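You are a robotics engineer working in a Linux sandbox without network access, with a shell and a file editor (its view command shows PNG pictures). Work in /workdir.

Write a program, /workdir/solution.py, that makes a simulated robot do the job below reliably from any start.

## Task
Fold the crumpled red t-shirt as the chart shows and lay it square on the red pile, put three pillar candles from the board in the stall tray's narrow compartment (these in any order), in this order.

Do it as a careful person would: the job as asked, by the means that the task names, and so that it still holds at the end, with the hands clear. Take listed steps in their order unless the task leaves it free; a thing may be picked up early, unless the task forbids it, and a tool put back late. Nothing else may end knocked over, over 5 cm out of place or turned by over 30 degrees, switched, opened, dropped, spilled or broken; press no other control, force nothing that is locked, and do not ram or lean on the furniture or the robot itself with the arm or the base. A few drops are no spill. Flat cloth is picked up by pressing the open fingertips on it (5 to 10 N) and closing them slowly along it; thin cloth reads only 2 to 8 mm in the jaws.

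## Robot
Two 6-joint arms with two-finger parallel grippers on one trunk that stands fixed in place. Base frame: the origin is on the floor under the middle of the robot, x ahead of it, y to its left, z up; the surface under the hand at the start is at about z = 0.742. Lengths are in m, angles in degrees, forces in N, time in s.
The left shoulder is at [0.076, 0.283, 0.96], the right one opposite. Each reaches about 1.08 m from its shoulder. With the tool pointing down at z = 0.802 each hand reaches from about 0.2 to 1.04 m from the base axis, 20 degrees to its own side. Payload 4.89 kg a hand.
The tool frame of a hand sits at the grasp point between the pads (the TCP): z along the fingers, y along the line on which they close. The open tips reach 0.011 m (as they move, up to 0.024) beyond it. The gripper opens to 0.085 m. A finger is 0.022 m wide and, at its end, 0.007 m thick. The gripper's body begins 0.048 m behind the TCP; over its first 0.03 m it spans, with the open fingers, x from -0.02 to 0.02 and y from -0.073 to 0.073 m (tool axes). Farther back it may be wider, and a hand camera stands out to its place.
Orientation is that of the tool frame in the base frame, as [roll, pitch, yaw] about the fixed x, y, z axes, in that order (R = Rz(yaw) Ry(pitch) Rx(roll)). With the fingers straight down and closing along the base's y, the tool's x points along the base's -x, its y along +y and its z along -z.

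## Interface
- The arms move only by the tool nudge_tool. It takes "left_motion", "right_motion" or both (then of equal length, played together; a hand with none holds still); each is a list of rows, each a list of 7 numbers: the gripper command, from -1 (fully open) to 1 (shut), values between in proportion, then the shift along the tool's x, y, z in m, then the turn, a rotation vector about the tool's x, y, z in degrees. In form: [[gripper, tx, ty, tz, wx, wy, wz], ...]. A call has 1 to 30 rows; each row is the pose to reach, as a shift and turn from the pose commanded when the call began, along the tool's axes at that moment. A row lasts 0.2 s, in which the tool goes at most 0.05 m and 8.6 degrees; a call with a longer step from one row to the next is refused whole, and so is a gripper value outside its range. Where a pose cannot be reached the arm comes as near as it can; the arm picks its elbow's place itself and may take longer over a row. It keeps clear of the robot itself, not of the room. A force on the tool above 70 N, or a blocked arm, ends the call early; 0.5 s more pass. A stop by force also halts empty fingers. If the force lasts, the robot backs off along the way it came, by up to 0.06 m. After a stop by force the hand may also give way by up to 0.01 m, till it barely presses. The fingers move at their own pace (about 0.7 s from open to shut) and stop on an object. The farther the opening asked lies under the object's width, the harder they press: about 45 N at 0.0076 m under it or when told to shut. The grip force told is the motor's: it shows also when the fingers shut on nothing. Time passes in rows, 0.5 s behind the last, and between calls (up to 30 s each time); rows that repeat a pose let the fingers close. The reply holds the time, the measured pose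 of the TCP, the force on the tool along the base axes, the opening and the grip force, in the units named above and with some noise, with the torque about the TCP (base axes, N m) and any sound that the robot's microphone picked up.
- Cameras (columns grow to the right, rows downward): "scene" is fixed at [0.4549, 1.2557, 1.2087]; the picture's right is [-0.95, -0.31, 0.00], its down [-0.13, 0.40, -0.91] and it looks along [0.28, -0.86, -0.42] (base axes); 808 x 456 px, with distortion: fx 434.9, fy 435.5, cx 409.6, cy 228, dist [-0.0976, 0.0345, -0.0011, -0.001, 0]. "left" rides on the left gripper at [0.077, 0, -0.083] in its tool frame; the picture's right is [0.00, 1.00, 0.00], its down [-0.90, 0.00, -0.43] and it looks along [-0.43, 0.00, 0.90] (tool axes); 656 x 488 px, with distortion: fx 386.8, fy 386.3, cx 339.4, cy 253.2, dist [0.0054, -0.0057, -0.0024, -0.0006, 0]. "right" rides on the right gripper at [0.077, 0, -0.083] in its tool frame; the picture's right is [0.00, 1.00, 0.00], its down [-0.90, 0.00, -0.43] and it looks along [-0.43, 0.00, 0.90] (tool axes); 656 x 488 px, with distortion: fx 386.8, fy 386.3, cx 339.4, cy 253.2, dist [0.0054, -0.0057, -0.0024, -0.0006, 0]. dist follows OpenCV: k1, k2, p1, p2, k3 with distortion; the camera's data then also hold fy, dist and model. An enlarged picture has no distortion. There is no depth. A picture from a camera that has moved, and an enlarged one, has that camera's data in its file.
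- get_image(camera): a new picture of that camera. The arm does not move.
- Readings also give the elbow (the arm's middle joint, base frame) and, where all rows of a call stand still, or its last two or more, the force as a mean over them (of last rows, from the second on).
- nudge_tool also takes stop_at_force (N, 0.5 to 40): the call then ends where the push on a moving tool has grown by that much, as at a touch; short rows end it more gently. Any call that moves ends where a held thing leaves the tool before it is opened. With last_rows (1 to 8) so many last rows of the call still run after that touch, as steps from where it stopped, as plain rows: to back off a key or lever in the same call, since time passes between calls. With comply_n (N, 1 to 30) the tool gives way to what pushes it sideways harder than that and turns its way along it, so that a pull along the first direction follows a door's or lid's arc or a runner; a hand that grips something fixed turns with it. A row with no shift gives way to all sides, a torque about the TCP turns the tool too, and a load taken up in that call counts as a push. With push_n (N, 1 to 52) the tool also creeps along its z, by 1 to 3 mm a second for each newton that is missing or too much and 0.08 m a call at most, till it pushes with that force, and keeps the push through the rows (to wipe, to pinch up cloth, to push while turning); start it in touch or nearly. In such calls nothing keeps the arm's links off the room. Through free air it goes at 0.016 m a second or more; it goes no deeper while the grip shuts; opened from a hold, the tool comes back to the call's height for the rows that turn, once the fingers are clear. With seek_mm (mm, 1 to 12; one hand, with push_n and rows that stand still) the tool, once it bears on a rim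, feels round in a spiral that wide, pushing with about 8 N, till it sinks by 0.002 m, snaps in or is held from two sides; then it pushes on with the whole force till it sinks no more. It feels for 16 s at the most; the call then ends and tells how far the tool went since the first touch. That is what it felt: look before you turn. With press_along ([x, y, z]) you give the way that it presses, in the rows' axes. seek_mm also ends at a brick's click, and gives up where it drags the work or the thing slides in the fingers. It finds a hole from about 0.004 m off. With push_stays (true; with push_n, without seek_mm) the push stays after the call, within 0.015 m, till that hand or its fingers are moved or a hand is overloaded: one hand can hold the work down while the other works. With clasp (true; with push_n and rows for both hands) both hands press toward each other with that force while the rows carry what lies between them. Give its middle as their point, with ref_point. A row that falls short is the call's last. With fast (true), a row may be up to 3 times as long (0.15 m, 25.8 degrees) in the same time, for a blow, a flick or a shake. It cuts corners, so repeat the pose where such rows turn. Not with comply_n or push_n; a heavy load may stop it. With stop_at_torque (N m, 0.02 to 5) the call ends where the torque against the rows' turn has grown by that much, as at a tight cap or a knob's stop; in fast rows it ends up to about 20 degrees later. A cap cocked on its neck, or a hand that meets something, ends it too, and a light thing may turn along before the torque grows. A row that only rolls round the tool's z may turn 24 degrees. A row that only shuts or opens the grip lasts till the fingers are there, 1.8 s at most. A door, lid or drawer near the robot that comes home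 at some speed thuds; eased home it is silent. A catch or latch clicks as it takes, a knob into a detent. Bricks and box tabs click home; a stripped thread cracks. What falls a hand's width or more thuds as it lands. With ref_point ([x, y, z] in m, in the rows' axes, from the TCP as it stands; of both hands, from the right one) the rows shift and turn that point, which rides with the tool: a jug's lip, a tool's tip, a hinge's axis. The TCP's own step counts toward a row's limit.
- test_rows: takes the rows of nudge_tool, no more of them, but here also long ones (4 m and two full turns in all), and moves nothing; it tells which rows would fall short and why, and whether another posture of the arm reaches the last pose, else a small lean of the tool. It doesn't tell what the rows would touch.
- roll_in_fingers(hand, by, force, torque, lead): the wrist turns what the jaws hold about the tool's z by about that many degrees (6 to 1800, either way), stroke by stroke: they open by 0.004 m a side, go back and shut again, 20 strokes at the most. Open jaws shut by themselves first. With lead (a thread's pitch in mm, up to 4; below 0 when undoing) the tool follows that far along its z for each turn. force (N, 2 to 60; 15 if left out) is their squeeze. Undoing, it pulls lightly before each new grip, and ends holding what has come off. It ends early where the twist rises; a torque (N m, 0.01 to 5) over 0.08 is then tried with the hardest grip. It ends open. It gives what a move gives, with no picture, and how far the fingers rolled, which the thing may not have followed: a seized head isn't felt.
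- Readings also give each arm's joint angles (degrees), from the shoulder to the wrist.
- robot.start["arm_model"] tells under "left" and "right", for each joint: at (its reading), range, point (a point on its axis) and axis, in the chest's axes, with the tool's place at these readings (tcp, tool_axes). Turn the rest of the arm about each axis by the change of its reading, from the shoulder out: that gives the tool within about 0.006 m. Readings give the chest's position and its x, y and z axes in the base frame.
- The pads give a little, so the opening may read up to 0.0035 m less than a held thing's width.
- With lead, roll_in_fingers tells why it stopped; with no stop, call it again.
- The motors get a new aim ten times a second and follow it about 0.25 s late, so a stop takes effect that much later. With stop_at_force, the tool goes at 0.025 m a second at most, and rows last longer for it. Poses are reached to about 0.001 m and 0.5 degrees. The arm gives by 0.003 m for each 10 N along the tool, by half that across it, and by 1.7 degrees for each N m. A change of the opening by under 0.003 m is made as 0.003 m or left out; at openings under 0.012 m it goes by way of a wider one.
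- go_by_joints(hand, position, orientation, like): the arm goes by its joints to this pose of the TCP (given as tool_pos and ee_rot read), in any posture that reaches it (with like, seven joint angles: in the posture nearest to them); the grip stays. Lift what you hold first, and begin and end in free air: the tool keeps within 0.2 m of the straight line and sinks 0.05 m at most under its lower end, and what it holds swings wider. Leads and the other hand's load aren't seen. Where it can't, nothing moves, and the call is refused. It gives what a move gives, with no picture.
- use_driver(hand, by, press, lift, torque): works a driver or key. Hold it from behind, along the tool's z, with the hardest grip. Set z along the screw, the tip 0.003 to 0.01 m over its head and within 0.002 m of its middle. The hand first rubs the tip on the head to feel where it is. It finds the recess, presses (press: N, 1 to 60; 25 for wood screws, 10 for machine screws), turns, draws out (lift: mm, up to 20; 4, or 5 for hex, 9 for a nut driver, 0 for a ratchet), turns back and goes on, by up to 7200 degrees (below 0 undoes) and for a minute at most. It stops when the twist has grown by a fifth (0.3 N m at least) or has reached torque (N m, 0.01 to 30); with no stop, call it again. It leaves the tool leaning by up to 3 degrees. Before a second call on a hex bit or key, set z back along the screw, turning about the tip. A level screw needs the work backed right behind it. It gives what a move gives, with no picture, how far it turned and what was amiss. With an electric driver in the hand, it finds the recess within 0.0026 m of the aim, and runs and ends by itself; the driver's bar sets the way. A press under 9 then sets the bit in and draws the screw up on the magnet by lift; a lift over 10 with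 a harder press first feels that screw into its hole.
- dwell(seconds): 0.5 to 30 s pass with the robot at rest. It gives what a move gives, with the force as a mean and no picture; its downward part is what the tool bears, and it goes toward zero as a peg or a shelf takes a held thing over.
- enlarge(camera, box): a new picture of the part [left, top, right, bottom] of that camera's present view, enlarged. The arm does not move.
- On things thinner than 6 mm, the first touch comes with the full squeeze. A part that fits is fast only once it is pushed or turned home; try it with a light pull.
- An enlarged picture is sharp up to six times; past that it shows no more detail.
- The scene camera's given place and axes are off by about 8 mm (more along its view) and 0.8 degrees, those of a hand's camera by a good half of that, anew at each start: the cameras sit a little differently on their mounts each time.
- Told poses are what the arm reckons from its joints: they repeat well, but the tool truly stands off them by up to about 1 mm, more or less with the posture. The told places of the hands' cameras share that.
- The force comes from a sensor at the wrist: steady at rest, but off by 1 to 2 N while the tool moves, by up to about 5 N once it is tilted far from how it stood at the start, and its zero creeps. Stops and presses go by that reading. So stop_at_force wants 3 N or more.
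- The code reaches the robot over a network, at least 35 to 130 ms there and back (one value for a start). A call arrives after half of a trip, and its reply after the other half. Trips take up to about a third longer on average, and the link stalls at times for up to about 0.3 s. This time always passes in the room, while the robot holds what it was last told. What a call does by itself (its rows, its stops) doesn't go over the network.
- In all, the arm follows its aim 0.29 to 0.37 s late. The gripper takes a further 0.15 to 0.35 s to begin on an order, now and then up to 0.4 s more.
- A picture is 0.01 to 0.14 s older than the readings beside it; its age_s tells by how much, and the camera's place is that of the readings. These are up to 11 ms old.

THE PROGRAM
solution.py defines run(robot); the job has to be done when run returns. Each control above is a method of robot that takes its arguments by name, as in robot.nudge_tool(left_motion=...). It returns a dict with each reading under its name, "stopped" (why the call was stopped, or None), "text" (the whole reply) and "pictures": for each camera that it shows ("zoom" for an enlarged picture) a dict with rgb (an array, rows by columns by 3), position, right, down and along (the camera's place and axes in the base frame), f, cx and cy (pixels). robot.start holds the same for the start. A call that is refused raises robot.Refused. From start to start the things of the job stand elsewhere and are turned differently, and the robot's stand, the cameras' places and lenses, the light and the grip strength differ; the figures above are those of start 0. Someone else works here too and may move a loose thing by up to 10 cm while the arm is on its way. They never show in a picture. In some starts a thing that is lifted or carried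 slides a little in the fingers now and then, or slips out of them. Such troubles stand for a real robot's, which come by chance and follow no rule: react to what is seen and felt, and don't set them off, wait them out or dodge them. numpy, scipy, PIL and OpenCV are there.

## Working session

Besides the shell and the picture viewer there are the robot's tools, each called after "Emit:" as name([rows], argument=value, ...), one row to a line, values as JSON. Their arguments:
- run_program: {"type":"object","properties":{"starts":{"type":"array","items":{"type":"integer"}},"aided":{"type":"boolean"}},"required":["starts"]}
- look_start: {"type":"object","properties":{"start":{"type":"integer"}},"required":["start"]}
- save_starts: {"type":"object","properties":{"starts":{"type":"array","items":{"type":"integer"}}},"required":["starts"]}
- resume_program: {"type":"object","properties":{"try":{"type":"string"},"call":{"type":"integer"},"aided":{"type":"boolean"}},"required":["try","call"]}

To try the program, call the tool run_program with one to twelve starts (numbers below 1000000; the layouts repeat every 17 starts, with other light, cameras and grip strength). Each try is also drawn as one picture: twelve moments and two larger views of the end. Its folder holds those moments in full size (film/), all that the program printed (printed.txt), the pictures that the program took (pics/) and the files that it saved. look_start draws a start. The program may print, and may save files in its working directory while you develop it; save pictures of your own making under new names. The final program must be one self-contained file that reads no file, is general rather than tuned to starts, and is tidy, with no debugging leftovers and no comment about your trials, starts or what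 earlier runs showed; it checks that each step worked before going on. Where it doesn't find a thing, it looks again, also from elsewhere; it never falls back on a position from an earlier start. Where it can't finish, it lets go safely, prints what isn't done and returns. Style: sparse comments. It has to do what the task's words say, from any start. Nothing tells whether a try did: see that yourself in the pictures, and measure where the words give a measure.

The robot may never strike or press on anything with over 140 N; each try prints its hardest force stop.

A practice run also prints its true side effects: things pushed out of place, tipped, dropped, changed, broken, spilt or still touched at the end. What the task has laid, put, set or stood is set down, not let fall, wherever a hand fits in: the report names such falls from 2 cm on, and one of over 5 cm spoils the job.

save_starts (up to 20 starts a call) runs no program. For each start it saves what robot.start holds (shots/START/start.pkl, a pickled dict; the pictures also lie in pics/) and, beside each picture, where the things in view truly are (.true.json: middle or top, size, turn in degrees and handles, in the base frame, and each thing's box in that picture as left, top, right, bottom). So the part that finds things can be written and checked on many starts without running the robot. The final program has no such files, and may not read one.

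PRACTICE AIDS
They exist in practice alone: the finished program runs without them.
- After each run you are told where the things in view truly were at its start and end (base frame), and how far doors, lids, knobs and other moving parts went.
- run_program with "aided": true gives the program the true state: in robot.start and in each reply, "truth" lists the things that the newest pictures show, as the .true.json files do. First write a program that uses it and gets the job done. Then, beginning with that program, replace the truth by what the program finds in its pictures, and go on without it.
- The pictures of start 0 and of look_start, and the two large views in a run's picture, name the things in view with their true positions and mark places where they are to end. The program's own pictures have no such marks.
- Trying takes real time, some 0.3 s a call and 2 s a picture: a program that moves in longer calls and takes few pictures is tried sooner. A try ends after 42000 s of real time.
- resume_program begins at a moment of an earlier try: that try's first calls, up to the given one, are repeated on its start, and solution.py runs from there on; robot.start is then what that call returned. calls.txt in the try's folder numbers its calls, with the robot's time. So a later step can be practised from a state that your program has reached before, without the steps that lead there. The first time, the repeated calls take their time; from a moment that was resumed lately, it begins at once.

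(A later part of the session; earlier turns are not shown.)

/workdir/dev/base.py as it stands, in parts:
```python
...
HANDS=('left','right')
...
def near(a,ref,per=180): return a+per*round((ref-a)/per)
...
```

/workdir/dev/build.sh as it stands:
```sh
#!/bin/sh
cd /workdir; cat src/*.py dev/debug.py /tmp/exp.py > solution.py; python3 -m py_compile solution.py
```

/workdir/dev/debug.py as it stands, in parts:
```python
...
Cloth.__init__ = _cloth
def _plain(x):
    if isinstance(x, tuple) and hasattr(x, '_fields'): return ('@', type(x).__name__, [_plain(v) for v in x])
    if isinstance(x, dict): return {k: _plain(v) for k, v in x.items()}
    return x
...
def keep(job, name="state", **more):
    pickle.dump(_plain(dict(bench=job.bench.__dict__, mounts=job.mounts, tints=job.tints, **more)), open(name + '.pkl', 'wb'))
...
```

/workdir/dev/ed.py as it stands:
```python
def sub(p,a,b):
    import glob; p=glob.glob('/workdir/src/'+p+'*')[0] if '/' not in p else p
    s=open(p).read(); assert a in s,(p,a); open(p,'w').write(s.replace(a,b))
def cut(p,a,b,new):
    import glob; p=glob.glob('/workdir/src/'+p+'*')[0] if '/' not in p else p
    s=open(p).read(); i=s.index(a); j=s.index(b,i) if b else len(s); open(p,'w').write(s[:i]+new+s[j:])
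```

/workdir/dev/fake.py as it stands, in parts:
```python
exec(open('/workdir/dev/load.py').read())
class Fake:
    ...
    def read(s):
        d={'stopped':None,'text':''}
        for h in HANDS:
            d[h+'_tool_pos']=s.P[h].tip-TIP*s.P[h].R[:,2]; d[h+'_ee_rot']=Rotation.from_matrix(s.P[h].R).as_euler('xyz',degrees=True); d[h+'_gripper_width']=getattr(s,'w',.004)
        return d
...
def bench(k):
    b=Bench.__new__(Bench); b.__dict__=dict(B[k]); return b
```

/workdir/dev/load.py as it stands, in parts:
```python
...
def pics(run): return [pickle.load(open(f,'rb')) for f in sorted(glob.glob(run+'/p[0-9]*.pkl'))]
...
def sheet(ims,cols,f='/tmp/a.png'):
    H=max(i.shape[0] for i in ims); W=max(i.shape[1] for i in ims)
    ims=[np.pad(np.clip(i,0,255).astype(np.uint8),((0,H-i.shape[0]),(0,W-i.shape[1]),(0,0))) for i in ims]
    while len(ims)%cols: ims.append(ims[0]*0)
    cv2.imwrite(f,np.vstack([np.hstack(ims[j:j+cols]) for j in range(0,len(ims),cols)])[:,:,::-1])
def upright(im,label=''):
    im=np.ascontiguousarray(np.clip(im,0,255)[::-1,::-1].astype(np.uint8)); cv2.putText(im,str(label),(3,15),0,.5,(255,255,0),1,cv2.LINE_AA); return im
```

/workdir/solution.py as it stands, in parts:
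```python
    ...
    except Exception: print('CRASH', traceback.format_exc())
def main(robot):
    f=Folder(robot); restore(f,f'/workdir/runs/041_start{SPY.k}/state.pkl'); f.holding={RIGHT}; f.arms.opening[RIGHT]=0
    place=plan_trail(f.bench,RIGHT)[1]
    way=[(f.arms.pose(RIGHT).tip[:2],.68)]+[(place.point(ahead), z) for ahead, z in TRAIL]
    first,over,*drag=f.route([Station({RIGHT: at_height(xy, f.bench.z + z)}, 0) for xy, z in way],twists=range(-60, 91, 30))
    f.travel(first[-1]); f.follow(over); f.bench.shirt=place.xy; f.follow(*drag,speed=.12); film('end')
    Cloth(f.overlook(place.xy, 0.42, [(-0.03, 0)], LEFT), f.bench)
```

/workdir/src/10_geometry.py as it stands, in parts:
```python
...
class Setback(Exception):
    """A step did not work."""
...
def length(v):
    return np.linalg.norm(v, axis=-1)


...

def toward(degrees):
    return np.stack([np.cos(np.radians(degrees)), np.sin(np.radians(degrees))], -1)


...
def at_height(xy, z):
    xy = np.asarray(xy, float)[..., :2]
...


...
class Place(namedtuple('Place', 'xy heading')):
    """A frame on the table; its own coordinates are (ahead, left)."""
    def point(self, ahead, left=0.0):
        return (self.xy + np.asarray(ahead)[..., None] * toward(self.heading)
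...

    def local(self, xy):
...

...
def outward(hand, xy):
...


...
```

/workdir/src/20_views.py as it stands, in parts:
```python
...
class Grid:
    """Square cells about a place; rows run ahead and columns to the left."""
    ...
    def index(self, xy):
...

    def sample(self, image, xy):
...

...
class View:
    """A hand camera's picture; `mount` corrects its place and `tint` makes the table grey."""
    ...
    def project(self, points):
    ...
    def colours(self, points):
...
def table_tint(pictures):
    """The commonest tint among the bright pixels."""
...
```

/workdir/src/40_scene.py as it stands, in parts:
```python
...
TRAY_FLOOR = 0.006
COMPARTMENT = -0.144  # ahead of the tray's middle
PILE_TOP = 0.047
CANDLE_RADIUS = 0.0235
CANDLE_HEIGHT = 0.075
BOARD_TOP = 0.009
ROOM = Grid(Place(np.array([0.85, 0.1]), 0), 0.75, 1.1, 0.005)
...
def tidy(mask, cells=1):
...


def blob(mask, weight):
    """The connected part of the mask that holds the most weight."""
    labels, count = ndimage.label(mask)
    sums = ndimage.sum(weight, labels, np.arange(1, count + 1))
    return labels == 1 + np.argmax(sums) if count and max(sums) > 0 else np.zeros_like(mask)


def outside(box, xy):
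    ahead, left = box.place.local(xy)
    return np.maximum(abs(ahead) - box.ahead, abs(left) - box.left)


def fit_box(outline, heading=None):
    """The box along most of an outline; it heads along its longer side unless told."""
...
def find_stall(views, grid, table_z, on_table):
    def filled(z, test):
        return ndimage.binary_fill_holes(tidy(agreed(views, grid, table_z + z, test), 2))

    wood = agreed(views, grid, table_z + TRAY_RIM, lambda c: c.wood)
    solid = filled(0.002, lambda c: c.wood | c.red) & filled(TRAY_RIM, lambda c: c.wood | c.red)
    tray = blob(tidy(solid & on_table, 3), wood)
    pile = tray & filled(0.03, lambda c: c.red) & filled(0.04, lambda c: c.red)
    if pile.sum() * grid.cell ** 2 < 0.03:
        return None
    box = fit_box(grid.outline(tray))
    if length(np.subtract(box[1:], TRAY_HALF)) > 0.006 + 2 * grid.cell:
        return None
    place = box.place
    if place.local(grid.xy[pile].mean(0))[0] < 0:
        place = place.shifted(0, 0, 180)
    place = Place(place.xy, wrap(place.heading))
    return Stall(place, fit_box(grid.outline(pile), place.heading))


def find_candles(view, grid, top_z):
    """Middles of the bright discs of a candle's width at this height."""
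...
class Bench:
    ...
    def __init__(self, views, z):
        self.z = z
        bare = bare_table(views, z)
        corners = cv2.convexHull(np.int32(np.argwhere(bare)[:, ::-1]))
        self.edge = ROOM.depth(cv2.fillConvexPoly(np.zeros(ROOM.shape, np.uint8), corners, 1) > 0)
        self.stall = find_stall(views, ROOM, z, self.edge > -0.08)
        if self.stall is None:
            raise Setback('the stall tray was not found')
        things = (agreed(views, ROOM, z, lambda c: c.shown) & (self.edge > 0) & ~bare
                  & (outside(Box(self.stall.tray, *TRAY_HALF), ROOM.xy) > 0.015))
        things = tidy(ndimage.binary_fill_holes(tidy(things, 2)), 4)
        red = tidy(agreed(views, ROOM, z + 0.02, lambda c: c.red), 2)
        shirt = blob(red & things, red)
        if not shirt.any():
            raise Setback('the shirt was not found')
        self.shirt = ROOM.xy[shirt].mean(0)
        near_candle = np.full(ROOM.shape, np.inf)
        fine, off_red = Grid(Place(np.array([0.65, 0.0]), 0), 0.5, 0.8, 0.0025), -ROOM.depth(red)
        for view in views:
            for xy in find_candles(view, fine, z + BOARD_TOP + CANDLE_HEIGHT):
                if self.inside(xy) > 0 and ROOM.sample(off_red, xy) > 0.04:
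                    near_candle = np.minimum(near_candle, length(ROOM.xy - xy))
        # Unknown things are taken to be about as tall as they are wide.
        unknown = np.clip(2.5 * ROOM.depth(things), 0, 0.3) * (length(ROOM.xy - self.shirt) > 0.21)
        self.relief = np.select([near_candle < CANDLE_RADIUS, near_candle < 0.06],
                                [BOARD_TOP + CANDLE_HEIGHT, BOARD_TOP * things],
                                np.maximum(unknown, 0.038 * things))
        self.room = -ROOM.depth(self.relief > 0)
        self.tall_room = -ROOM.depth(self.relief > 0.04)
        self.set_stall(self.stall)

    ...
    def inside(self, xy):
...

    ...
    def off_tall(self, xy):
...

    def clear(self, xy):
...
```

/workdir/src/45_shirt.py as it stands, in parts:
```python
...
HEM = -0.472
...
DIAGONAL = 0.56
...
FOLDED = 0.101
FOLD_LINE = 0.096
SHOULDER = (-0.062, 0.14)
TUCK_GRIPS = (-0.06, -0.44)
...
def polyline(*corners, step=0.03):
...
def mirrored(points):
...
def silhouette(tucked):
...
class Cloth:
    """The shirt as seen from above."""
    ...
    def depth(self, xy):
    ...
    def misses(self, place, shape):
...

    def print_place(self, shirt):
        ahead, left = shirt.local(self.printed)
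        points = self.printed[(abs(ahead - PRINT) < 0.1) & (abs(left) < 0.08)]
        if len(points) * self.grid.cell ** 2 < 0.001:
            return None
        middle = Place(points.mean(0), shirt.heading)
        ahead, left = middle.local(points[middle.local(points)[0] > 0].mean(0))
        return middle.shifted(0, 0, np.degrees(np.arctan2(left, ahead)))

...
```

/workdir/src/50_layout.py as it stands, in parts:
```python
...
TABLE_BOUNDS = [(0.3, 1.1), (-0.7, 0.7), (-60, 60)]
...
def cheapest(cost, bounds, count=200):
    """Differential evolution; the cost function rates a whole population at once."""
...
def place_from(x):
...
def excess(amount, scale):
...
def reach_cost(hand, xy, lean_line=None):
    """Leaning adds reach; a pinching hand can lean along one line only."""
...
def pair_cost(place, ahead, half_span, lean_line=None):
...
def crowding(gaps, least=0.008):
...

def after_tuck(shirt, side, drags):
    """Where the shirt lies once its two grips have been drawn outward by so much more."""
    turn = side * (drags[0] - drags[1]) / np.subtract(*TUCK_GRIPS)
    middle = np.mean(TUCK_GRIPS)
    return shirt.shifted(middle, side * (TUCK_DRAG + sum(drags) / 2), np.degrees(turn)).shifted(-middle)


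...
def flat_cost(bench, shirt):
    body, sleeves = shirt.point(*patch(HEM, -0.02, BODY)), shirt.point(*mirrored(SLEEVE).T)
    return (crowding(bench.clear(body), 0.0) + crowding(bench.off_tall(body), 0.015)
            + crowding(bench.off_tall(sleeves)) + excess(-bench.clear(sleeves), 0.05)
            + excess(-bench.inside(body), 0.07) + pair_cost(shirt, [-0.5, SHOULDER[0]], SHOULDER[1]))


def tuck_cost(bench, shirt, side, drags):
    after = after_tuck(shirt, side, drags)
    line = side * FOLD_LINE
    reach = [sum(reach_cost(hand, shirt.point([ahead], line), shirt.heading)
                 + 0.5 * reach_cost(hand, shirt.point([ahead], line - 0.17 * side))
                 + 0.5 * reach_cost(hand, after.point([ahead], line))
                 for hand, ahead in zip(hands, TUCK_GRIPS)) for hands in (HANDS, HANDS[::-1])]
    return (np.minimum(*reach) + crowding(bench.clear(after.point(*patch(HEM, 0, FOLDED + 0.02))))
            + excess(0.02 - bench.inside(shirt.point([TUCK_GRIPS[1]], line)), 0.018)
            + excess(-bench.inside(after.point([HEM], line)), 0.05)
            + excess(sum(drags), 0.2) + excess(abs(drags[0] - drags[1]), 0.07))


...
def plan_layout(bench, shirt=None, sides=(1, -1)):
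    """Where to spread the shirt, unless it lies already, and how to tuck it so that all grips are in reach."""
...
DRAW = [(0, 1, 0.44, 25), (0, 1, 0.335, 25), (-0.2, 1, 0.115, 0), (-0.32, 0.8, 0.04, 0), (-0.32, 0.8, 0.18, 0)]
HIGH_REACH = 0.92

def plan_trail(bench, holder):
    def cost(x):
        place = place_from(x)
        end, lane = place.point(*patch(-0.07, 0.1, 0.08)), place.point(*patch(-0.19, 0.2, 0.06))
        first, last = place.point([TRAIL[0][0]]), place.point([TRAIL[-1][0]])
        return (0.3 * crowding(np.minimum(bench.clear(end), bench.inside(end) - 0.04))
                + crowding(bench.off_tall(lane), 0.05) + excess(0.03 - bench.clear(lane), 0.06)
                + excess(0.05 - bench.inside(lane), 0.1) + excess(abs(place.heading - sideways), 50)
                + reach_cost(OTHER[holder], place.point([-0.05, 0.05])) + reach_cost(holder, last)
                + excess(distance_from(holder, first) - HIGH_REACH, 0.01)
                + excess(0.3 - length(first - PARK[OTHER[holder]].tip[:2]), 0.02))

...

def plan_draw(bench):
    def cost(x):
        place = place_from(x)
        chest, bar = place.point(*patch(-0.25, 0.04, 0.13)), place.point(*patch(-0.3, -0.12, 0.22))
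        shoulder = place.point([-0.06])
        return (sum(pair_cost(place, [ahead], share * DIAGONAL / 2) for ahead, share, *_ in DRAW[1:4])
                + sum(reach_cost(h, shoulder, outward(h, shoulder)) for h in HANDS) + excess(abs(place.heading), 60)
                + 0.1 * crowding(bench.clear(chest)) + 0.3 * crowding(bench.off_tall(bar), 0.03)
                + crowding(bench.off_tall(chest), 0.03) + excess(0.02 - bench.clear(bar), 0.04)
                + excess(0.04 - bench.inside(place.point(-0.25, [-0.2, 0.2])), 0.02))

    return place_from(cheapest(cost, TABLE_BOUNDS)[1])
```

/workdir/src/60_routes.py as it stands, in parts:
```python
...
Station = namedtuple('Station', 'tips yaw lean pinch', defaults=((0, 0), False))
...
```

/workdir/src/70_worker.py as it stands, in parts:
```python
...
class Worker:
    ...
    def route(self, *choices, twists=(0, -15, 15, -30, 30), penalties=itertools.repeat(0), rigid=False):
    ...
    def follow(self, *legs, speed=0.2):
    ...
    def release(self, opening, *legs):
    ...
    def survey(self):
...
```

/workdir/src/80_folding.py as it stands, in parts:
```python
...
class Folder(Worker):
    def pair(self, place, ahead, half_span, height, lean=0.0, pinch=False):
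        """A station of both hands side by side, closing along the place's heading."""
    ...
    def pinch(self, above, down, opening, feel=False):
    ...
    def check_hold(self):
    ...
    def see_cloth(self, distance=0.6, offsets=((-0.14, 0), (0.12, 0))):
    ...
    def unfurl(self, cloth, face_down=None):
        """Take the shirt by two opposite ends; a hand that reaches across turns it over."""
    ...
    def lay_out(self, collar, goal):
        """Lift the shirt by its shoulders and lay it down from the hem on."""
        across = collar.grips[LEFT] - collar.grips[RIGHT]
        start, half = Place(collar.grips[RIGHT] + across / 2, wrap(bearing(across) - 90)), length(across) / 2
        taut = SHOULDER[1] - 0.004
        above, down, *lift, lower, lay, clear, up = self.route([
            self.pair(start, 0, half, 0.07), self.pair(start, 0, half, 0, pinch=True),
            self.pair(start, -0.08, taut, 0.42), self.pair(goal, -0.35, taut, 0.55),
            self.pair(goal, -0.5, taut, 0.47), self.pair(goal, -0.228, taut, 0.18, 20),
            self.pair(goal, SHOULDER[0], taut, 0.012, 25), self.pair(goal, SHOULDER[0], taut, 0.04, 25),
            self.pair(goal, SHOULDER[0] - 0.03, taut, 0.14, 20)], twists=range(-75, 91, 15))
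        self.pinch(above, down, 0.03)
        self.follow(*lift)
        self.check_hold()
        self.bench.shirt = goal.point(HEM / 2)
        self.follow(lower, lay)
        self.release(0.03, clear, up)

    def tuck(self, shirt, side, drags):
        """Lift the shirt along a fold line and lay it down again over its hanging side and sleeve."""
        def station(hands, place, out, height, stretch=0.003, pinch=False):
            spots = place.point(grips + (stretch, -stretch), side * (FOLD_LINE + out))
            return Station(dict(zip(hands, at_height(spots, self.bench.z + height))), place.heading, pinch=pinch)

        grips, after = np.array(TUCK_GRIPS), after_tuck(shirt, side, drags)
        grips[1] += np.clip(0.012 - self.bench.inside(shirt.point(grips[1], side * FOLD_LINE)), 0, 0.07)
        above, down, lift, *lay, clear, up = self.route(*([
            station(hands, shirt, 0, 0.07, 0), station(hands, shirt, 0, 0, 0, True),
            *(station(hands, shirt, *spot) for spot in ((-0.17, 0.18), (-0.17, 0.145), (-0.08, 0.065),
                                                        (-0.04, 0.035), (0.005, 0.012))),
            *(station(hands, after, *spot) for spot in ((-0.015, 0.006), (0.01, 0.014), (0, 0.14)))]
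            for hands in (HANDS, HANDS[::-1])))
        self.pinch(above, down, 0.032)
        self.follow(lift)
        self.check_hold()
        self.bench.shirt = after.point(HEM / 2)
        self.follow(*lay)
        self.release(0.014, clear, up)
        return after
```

View /tmp/b.png

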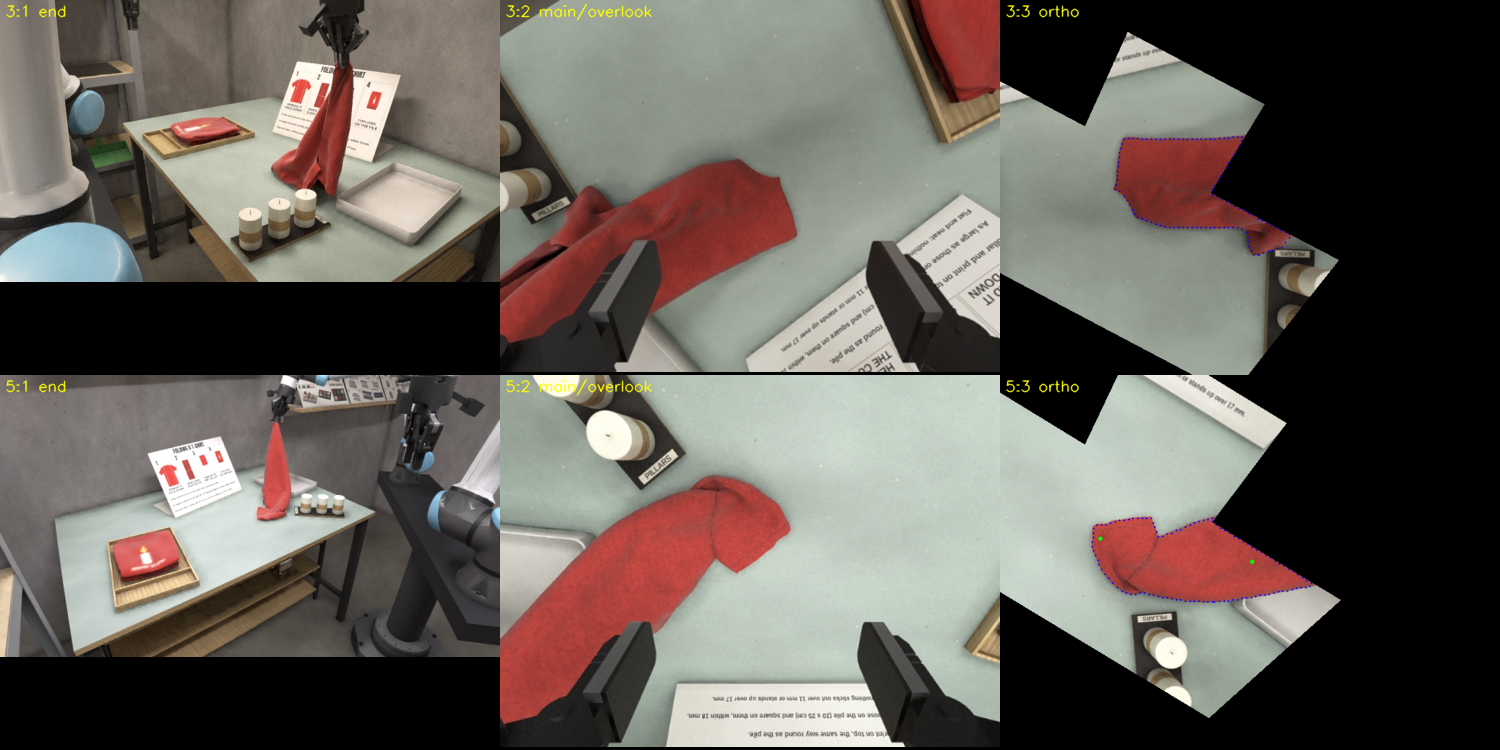

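```bash
cd /workdir && python3 - <<'EOF'
exec(open('dev/ed.py').read())
cut('50','def plan_draw',None,'''def plan_draw(bench):
    def cost(x):
        place = place_from(x)
        edge, shoulder = place.point(*DRAWN.T), place.point([-0.06])
        return (sum(pair_cost(place, [ahead], share * DIAGONAL / 2) for ahead, share, *_ in DRAW[1:4])
                + sum(reach_cost(h, shoulder, outward(h, shoulder)) for h in HANDS)
                + excess(abs(place.heading), 60) + crowding(bench.off_tall(edge), 0.02)
                + excess(0.02 - bench.clear(edge), 0.03)
                + excess(0.04 - bench.inside(place.point(-0.25, [-0.2, 0.2])), 0.02))

    return place_from(cheapest(cost, TABLE_BOUNDS)[1])
''')
sub('50',"HIGH_REACH = 0.92","DRAWN = mirrored(polyline((0.02, 0), (0.02, 0.13), (-0.16, 0.18), (-0.33, 0.24), (-0.33, 0)))\nHIGH_REACH = 0.92")
EOF
python3 dev/layouts.py 0 8 14 2 5 9 15 3 12 1 | grep sh; grep -n "def " dev/base.py | head -40; ls runs | head -60 | tr '\n' ' '
```

```text
shoulder [np.float64(0.721), np.float64(0.964)]
shoulder [np.float64(0.575), np.float64(0.959)]
shoulder [np.float64(0.94), np.float64(0.91)]
shoulder [np.float64(0.938), np.float64(0.824)]
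shoulder [np.float64(0.79), np.float64(0.724)]
shoulder [np.float64(0.967), np.float64(0.831)]
shoulder [np.float64(0.918), np.float64(0.788)]
shoulder [np.float64(0.806), np.float64(0.808)]
shoulder [np.float64(0.722), np.float64(0.818)]
shoulder [np.float64(0.817), np.float64(0.893)]
9:def unit(v):
11:def down(yaw=0, lean=0, toward=0):
17:def cam_pose(eye,target,downhint):
22:def gcmd(w): return float(np.clip(1-2*w/.085,-1,1))
24:    def __init__(s,robot):
32:    def note(s,r):
34:    def sync(s,h):
36:    def pos(s,h): return np.array(s.last[h+'_tool_pos'])
37:    def say(s,tag,hs=HANDS):
40:    def play(s,tr,**kw):
54:    def rows(s,*steps,v=.2,turn=40):
68:    def move(s,*steps,v=.2,turn=40,**kw):
70:    def pic(s,c,tag=''):
79:def ik(h,p,R):
89:def azim(v): return np.degrees(np.arctan2(v[1],v[0]))
90:def fit(h,p,yaw,lean0=0):
95:def near(a,ref,per=180): return a+per*round((ref-a)/per)
97:def quiet(): sys.stdout=open('log.txt','w',buffering=1)
99:def pinch(b,zt,G,w=.035,F=6):
105:def own(b): return np.array(b.truth['red t-shirt']['own_corners'])
106:def release(b,hs,w=.03):
108:def top(b,c,zt,tag='top',h='right'):
112:def save_ortho(b,pic,z,box,tag,res=.001):
115:def look(b,tag,h='left',zt=.7445):
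119:def redmask(rgb):
121:def outline(p,zt,seed):
127:def arc(h,a,c,zt,yaw,H,lean0,lean1,toward,n=10,z1=.012):
133:def zipsteps(*ls): return [{k:v for d in ds for k,v in d.items()} for ds in zip(*ls)]
134:def zoom(b,tag,box=(250,170,650,420)):
138:def hinge(h,a,y0,zt,yaw,n=12,hs=.85,z1=.010,short=.008,lean1=0):
148:def letgo(b,hs,w=.02,d=(0,0)):
151:def ok(b,*steps):
155:def tilt(h,lean,splay=0):
157:def tips(x,yc,z,half,lean,w=None,splay=6,**kw):
002_start0 003_start3 004_start3 005_start20 005_start3 005_start37 006_start20 006_start3 006_start37 007_start37 008_start37 009_start37 010_start37 011_start37 012_start37 013_start37 014_start37 015_start37 016_start37 017_start37 018_start37 019_start37 020_start37 021_start37 022_start37 023_start37 024_start37 025_start37 026_start37 027_start37 028_start37 029_start37 030_start37 031_start37 032_start37 033_start37 034_start0 034_start20 034_start3 034_start37 035_start0 035_start1 035_start2 035_start3 035_start4 035_start5 035_start6 035_start7 035_start8 036_start0 036_start1 036_start2 036_start3 036_start4 036_start5 036_start6 036_start7 036_start8 037_start10 037_start11 
```

View /tmp/a.png

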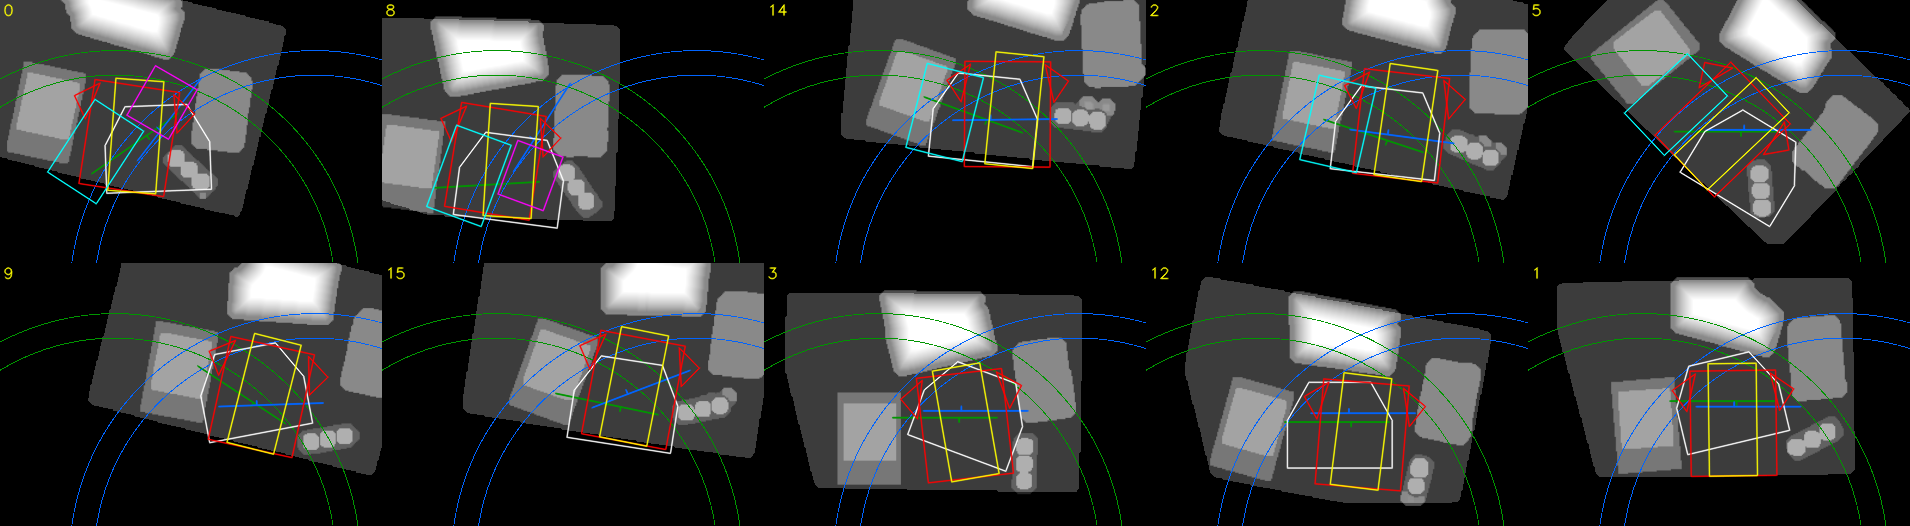

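```bash
cd /workdir && python3 - <<'EOF'
exec(open('dev/ed.py').read())
cut('50','DRAWN =','HIGH_REACH',"DRAWN = np.concatenate([polyline((ahead, 0.3 * ahead - 0.135), (ahead, 0.135 - 0.3 * ahead), step=0.045)\n                        for ahead in np.linspace(-0.33, 0.02, 9)])\n")
sub('50',"edge, shoulder = place","area, shoulder = place")
sub('50',"crowding(bench.off_tall(edge), 0.02)","knocking(bench, area)")
sub('50',"bench.clear(edge)","bench.clear(area)")
sub('50',"def after_tuck",'''def knocking(bench, xy, least=0.02):
    gaps = bench.off_tall(xy)
    return crowding(gaps, least) + excess(least - 0.012 - gaps, 0.001)


def after_tuck''')
sub('50',"crowding(bench.off_tall(lane), 0.05)","knocking(bench, lane, 0.05)")
sub('50',"crowding(bench.off_tall(body), 0.015)","knocking(bench, body)")
EOF
python3 dev/layouts.py 0 8 14 2 5 9 15 3 12 1 
```

```text
shoulder [np.float64(0.656), np.float64(1.012)]
0 22s cost 32.5 22.4 21.4 [0.97 0.32] -10 -1 [0.01 0.05] [0. 0.] True True
shoulder [np.float64(0.575), np.float64(0.96)]
8 19s cost 41.5 5.9 5.1 [ 0.69 -0.41] -60 1 [0.01 0.01] [0.04 0.03] True False
shoulder [np.float64(0.94), np.float64(0.91)]
14 19s cost 17.5 11.2 5.1 [ 1.07 -0.12] 0 -1 [0.05 0.02] [0.   0.01] True False
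shoulder [np.float64(0.938), np.float64(0.814)]
2 11s cost 6.2 4.4 3.8 [ 1.02 -0.2 ] -6 -1 [0.02 0.01] [0. 0.] True False
shoulder [np.float64(0.92), np.float64(0.959)]
5 11s cost 7.5 5.8 5.4 [ 0.93 -0.09] -46 -1 [0.04 0.04] [0. 0.] True False
shoulder [np.float64(0.963), np.float64(0.83)]
9 9s cost 3.7 2.0 1.8 [ 0.98 -0.25] -13 -1 [0.02 0.01] [0. 0.] False False
shoulder [np.float64(0.916), np.float64(0.79)]
15 9s cost 5.0 2.3 1.7 [ 1.02 -0.2 ] -11 -1 [0. 0.] [0. 0.] False False
shoulder [np.float64(0.694), np.float64(0.729)]
3 4s cost 2.3 1.7 1.5 [0.87 0.09] 6 -1 [0.   0.02] [0.01 0.  ] False False
shoulder [np.float64(0.73), np.float64(0.838)]
12 4s cost 1.5 1.2 1.0 [ 0.83 -0.03] -5 1 [0.   0.01] [0. 0.] False False
shoulder [np.float64(0.816), np.float64(0.884)]
1 11s cost 3.1 3.1 3.1 [0.88 0.04] 1 1 [0. 0.] [0. 0.] False False
```

View /tmp/a.png

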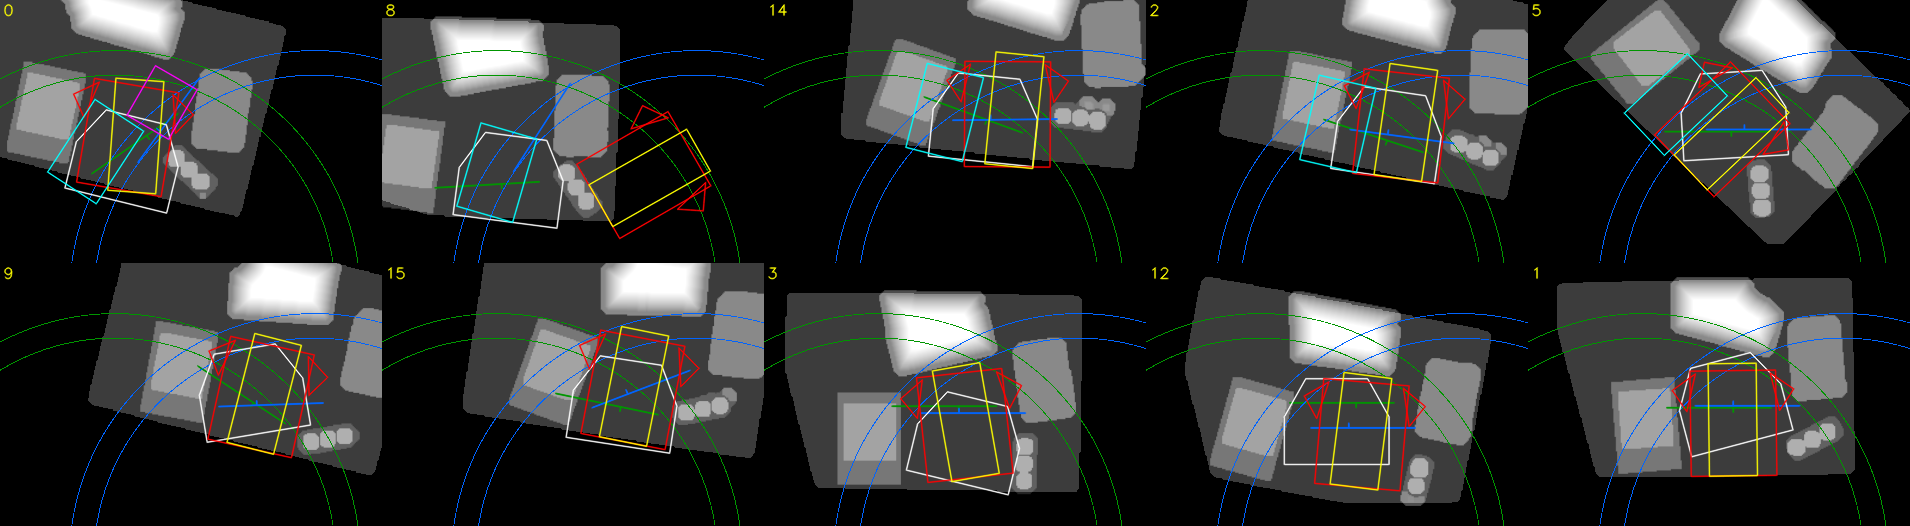

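```bash
cd /workdir && python3 - <<'EOF'
exec(open('dev/ed.py').read())
sub('50',"bench.inside(shirt.point([TUCK_GRIPS[1]], line))","bench.inside(shirt.point(TUCK_GRIPS, line))")
sub('40',"COMPARTMENT = -0.144  # ahead of the tray's middle","COMPARTMENT = -0.144  # ahead of the tray's middle\nNEAR_RIM = -0.179")
cut('40','def blob','def outside','''def blob(mask, weight):
    """The connected part of the mask that holds the most weight."""
    labels, count = ndimage.label(mask)
    sums = ndimage.sum(weight, labels, np.arange(1, count + 1))
    return labels == 1 + np.argmax(sums) if count and max(sums) > 0 else np.zeros_like(mask)


def hull(mask):
    corners = cv2.convexHull(np.int32(np.argwhere(mask)[:, ::-1]))
    return cv2.fillConvexPoly(np.zeros(mask.shape, np.uint8), corners, 1) > 0


''')
cut('40','        corners = cv2.convexHull(np.int32(np.argwhere(bare)','        self.stall = find',"        self.edge = ROOM.depth(hull(bare))\n")
cut('40','    pile = tray & filled','    box = fit_box','''    if not tray.any():
        return None
    tray &= grid.depth(hull(tidy(wood) & tray | blob(tray & wood, wood))) > -0.006
    red = tray & filled(0.03, lambda c: c.red) & filled(0.04, lambda c: c.red)
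    pile = blob(red, red)
    if pile.sum() * grid.cell ** 2 < 0.03:
        return None
''')
sub('40',"    if pile.sum() * grid.cell ** 2 < 0.03:\n        return None\n    if pile.sum()","    if pile.sum()") if False else None
cut('40','        near_candle = np.full','        # Unknown','''        fine, off_red = Grid(Place(np.array([0.65, 0.0]), 0), 0.5, 0.8, 0.0025), -ROOM.depth(red)
        self.candles = [xy for view in views for xy in find_candles(view, fine, z + BOARD_TOP + CANDLE_HEIGHT)
                        if self.inside(xy) > -0.04 and ROOM.sample(off_red, xy) > 0.04]
        near_candle = nearest(ROOM.xy, self.candles)
''')
sub('10','def toward','''def nearest(xy, spots):
    return length(np.asarray(xy)[..., None, :2] - np.reshape(spots, (-1, 2))).min(-1, initial=9.0)


def toward''')
cut('80','    def tuck(',None,'''    def spread(self, goal):
        """Bring the shirt to lie flat and face up."""
        lays, cloth = 0, self.see_cloth()
        for _ in range(14):
            collar = cloth.collar()
            shirt = collar and cloth.flat(collar.place)
            if shirt and not cloth.print_place(shirt):
                lays = 0
                self.unfurl(cloth, face_down=shirt)
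            elif shirt and lays and (lays > 2 or cloth.sleeves_out(shirt)):
                return shirt
            elif collar and lays < 3 and self.lay_out(collar, goal):
                lays += 1
            else:
                lays = 0
                self.unfurl(cloth)
            cloth = self.see_cloth()
        raise Setback('the shirt would not lie flat')

    def tuck(self, shirt, side, drags):
        """Lift the shirt along a fold line and lay it down again over its hanging side and sleeve."""
        def station(hands, place, out, height, stretch=0.003, pinch=False):
            spots = place.point(grips + (stretch, -stretch), side * (FOLD_LINE + out))
            return Station(dict(zip(hands, at_height(spots, self.bench.z + height))), place.heading, pinch=pinch)

        grips, after = np.array(TUCK_GRIPS), after_tuck(shirt, side, drags)
        grips[1] += np.clip(0.012 - self.bench.inside(shirt.point(grips[1], side * FOLD_LINE)), 0, 0.07)
        above, down, lift, *lay, clear, up = self.route(*([
            station(hands, shirt, 0, 0.07, 0), station(hands, shirt, 0, 0, 0, True),
            *(station(hands, shirt, *spot) for spot in ((-0.17, 0.18), (-0.17, 0.145), (-0.08, 0.065),
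                                                        (-0.04, 0.035), (0.005, 0.012))),
            *(station(hands, after, *spot) for spot in ((-0.015, 0.006), (0.01, 0.014), (0, 0.14)))]
            for hands in (HANDS, HANDS[::-1])))
        self.pinch(above, down, 0.032)
        self.follow(lift)
        self.check_hold()
        self.bench.shirt = after.point(HEM / 2)
        self.follow(*lay)
        self.release(0.014, clear, up)
        return after

    def fold_sides(self):
        shirt, tucked = self.spread(plan_layout(self.bench).flat), []
        while len(tucked) < 2:
            plan = plan_layout(self.bench, shirt, [side for side in (1, -1) if side not in tucked])
            expected = self.tuck(shirt, plan.side, plan.drags)
            tucked.append(plan.side)
            cloth = self.see_cloth()
            shirt = cloth.flat(expected, tucked)
            if not shirt or not cloth.print_place(shirt) or cloth.sticking_out(shirt, tucked) > 0.012:
                raise Setback('a side did not fold neatly')
        return shirt, cloth.print_place(shirt)
''')
cut('80',"        above, down, *lift, lower, lay, clear, up = self.route([","    def spread",'''        stations = [self.pair(start, 0, half, 0.07), self.pair(start, 0, half, 0, pinch=True),
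                    self.pair(start, -0.08, taut, 0.42), self.pair(goal, -0.35, taut, 0.55),
                    self.pair(goal, -0.5, taut, 0.47), self.pair(goal, -0.228, taut, 0.18, 20),
                    self.pair(goal, SHOULDER[0], taut, 0.012, 25), self.pair(goal, SHOULDER[0], taut, 0.04, 25),
                    self.pair(goal, SHOULDER[0] - 0.03, taut, 0.14, 20)]
        try:
            above, down, *lift, lower, lay, clear, up = self.route(stations, twists=range(-75, 91, 15))
        except Setback:
            return False
        self.pinch(above, down, 0.03)
        self.follow(*lift)
        self.check_hold()
        self.bench.shirt = goal.point(HEM / 2)
        self.follow(lower, lay)
        self.release(0.03, clear, up)
        return True

''')
sub('45','    def print_place','''    def sleeves_out(self, shirt):
        return self.depth(shirt.point(-0.12, [-0.175, 0.175])).min() > 0

    def sticking_out(self, shirt, tucked):
        ahead, left = shirt.local(self.outline)
        return max(ahead.max(), HEM - 0.015 - ahead.min(), *((side * left).max() - FOLDED for side in tucked))

    def print_place''')
EOF
sed -n '/^def find_stall/,/^def find_candles/p' src/40_scene.py
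cat > /tmp/exp.py <<'EOF'
_flat=Cloth.flat
def flat(s,near,tucked=()):
    p=_flat(s,near,tucked); q=p or near
    print('flat',p,'q80 %.3f'%np.quantile(abs(s.misses(q,silhouette(tucked))),.8),'from near',np.array(near.local(q.xy)),'%.1f'%(q.heading-near.heading),'out',tucked and s.sticking_out(q,tucked),'sleeves',s.sleeves_out(q))
    pp=s.print_place(q)
    if pp: print('  print',np.array(q.local(pp.xy)),'%.1f'%(pp.heading-q.heading),len(s.printed))
    return p
Cloth.flat=flat
def main(robot):
    f=Folder(robot)
    f.survey(); print('z',f.bench.z, f.bench.stall, f.bench.candles); keep(f)
    shirt,pp=f.fold_sides(); keep(f,'strip',shirt=shirt,pp=pp)
EOF
python3 - <<'EOF'
s=open('/tmp/exp.py').read(); i=s.index('def main'); d=open('/workdir/dev/debug.py').read()
open('/workdir/dev/debug.py','w').write(d.replace('def _plain',s[:i]+'def _plain',1)); open('/tmp/exp.py','w').write(s[i:])
EOF
python3 dev/layouts.py 0 8; dev/build.sh
```

```text
def find_stall(views, grid, table_z, on_table):
    def filled(z, test):
        return ndimage.binary_fill_holes(tidy(agreed(views, grid, table_z + z, test), 2))

    wood = agreed(views, grid, table_z + TRAY_RIM, lambda c: c.wood)
    solid = filled(0.002, lambda c: c.wood | c.red) & filled(TRAY_RIM, lambda c: c.wood | c.red)
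    tray = blob(tidy(solid & on_table, 3), wood)
    if not tray.any():
        return None
    tray &= grid.depth(hull(tidy(wood) & tray | blob(tray & wood, wood))) > -0.006
    red = tray & filled(0.03, lambda c: c.red) & filled(0.04, lambda c: c.red)
    pile = blob(red, red)
    if pile.sum() * grid.cell ** 2 < 0.03:
        return None
    box = fit_box(grid.outline(tray))
    if length(np.subtract(box[1:], TRAY_HALF)) > 0.006 + 2 * grid.cell:
        return None
    place = box.place
    if place.local(grid.xy[pile].mean(0))[0] < 0:
        place = place.shifted(0, 0, 180)
    place = Place(place.xy, wrap(place.heading))
    return Stall(place, fit_box(grid.outline(pile), place.heading))


def find_candles(view, grid, top_z):
shoulder [np.float64(0.656), np.float64(1.012)]
0 22s cost 33.6 22.4 21.4 [0.97 0.32] -10 -1 [0.02 0.05] [0. 0.] True True
shoulder [np.float64(0.575), np.float64(0.96)]
8 22s cost 20.1 18.0 17.5 [0.87 0.38] -10 -1 [0.04 0.07] [0. 0.] True True
```

```bash
cd /workdir && python3 - <<'EOF'
exec(open('dev/ed.py').read())
sub('40',"hull(tidy(wood) & tray | blob(tray & wood, wood))","hull(wood & tray)")
exec(open('dev/load.py').read())
ims=[]
for run,ids in (('runs/039_start14',(24,25)),('runs/041_start0',(13,14))):
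    P=pics(run); t=table_tint([p for p in P[:8] if p['cam']==P[ids[0]-1]['cam']])
    for i in ids[1:]:
        v=View(P[i-1],tint=t); g=Grid(Place(np.array([.8,.1 if '14' in run else .5]),0),.3,.4,.002); pts=at_height(g.xy,.745); c=v.colours(pts)
        im=cv2.remap(v.rgb,v.project(pts).astype(np.float32),None,1); b=np.log((im[...,2]+4.)/(im[...,1]+4.)/t[2])
        ims+=[upright(im),upright(np.dstack([c.wood*255,c.wood*(b<-.65)*255,c.red*120]))]
sheet(ims,4)
EOF
dev/build.sh
```

```text
(no output)
```

View /tmp/a.png

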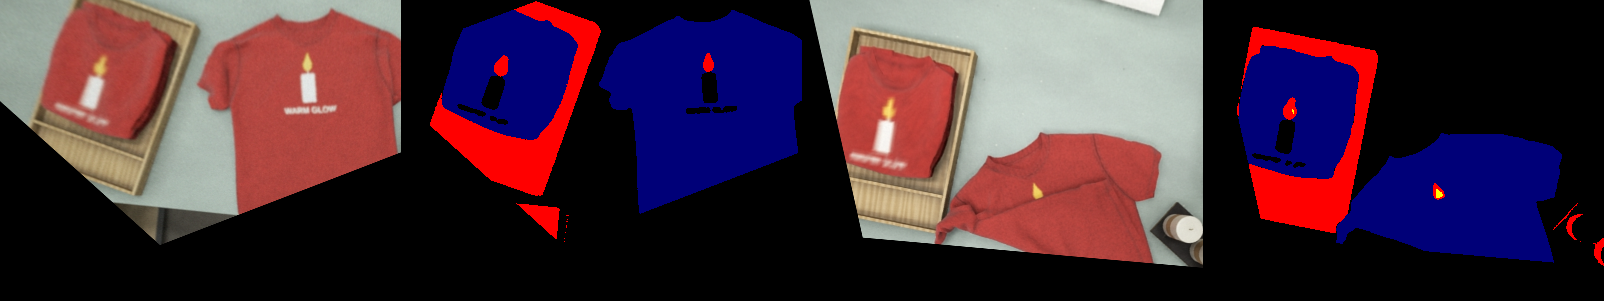

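Emit:
run_program(starts=[1,5], aided=true)

```text
start 1: the program ran to its end; ended at 574 s after 207 calls; force stops 0; side effects: none; picture: runs/044_start1/film.png
truly, at the start (base frame, m): red t-shirt middle [0.905, -0.288, 0.759], its own corners (two of the hem, then the upper outer ends) [[0.886, -0.367, 0.738], [0.795, -0.22, 0.738], [0.925, -0.222, 0.737], [0.92, -0.308, 0.737]], the middle of its top edge [0.926, -0.219, 0.738], 19% lying open; pillar candle middle [0.529, -0.227, 0.779], turned 27.0 degrees; stall tray's narrow compartment top [0.476, 0.395, 0.738], turned -85.0 degrees; pillar candle middle [0.562, -0.291, 0.779], turned 27.0 degrees; pillar candle middle [0.595, -0.355, 0.779], turned 27.0 degrees; board middle [0.566, -0.3, 0.737], turned 27.0 degrees; folded red t-shirt middle [0.65, 0.409, 0.769], turned -85.0 degrees; folding chart middle [1.059, 0.063, 0.865], turned -105.0 degrees
truly, at the end (base frame, m): red t-shirt middle [0.663, 0.044, 0.739], its own corners (two of the hem, then the upper outer ends) [[0.407, 0.105, 0.734], [0.412, 0.017, 0.743], [0.789, 0.084, 0.737], [0.776, -0.017, 0.733]], the middle of its top edge [0.878, 0.059, 0.734], 51% lying open; pillar candle middle [0.518, -0.212, 0.765], turned 73.0 degrees; stall tray's narrow compartment top [0.476, 0.395, 0.738], turned -85.0 degrees; pillar candle middle [0.562, -0.291, 0.779], turned 27.0 degrees; pillar candle middle [0.595, -0.355, 0.779], turned 27.0 degrees

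start 5: the program ran to its end; ended at 43 s after 20 calls; force stops 0; side effects: none; picture: runs/044_start5/film.png
truly, at the start (base frame, m): red t-shirt middle [0.721, -0.372, 0.762], its own corners (two of the hem, then the upper outer ends) [[0.654, -0.418, 0.741], [0.685, -0.248, 0.741], [0.78, -0.336, 0.741], [0.719, -0.396, 0.741]], the middle of its top edge [0.783, -0.335, 0.741], 19% lying open; pillar candle middle [0.501, -0.076, 0.782], turned 95.0 degrees; stall tray's narrow compartment top [0.994, 0.524, 0.742], turned -141.0 degrees; pillar candle middle [0.573, -0.07, 0.782], turned 95.0 degrees; pillar candle middle [0.429, -0.083, 0.782], turned 95.0 degrees; plastic tray middle [0.697, -0.371, 0.754], turned -127.0 degrees; board middle [0.511, -0.076, 0.74], turned 95.0 degrees
truly, at the end (base frame, m): red t-shirt middle [0.721, -0.372, 0.762], its own corners (two of the hem, then the upper outer ends) [[0.654, -0.418, 0.741], [0.685, -0.248, 0.741], [0.78, -0.336, 0.741], [0.719, -0.396, 0.741]], the middle of its top edge [0.783, -0.335, 0.741], 19% lying open; pillar candle middle [0.501, -0.076, 0.782], turned 95.0 degrees; stall tray's narrow compartment top [0.994, 0.524, 0.742], turned -141.0 degrees; pillar candle middle [0.573, -0.07, 0.782], turned 95.0 degrees; pillar candle middle [0.429, -0.083, 0.782], turned 95.0 degrees
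```

```bash
cd /workdir && cat > dev/sum.sh <<'EOF'
#!/bin/bash
cd /workdir; for d in $(ls -d runs/$1* | sort -V); do echo "== $d  $(grep -oE 't=[0-9.]+ real=[0-9]+' $d/log.txt | tail -1)"; grep -E "${2:-collar|^flat|print|Setback:|Error|NOTE}" $d/log.txt | sed -E 's/np.float64//g; s/array//g; s/([0-9]\.[0-9]{3})[0-9]+/\1/g' | cut -c1-${W:-170}; done
EOF
chmod +x dev/sum.sh; dev/sum.sh 044; ASP=1 python3 dev/sheet.py 044 6 316 ortho; cp /tmp/a.png /tmp/b.png
```

```text
== runs/044_start1  t=573.4 real=3272
  collar 30.6 None
  collar 40.9 None
  collar 31.6 None
  collar 54.0 None
  collar 35.8 None
  collar 44.0 None
  collar 0.8 Collar(place=Place(xy=([ 0.636, -0.114]), heading=(-38.997)), grips={'left': ([0.678, 0.028]), 'right': ([ 0.501, -0.177])})
flat Place(xy=([ 0.638, -0.119]), heading=(-39.667)) q80 0.004 from near [ 0.005 -0.003] -0.7 out () sleeves True
  collar 31.2 None
  collar 24.5 None
  collar 19.6 None
  collar 29.1 None
  collar 20.4 None
  collar 12.5 None
  collar 43.1 None
  collar 1.3 Collar(place=Place(xy=([ 0.675, -0.132]), heading=(-44.167)), grips={'left': ([0.725, 0.011]), 'right': ([ 0.531, -0.178])})
flat Place(xy=([ 0.679, -0.135]), heading=(-42.013)) q80 0.007 from near [0.005 0.   ] 2.2 out () sleeves True
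  collar 27.8 None
  collar 1.9 Collar(place=Place(xy=([0.674, 0.19 ]), heading=(45.098)), grips={'left': ([0.529, 0.237]), 'right': ([0.725, 0.047])})
flat Place(xy=([0.682, 0.193]), heading=(40.335)) q80 0.009 from near [ 0.007 -0.003] -4.8 out () sleeves True
  print [-0.174 -0.014] 10.0 849
  collar 1.1 Collar(place=Place(xy=([0.883, 0.043]), heading=(0.196)), grips={'left': ([0.815, 0.179]), 'right': ([ 0.814, -0.093])})
flat Place(xy=([0.884, 0.04 ]), heading=(0.575)) q80 0.012 from near [ 0.001 -0.003] 0.4 out () sleeves True
  print [-0.166  0.007] 1.6 858
  collar 17.7 None
flat Place(xy=([0.887, 0.068]), heading=(0.593)) q80 0.011 from near [ 0.003 -0.007] 0.0 out 0.004 sleeves False
  print [-0.165  0.007] 5.1 907
  collar 25.1 None
flat Place(xy=([0.889, 0.048]), heading=(1.371)) q80 0.010 from near [0.002 0.01 ] 0.8 out 0.003 sleeves False
  print [-0.164  0.006] 2.1 921
== runs/044_start5  t=43.3 real=42
<run_path>.Setback: stopped in row 4 (right hand): the arm was blocked; the commanded pose is now the measured one
```

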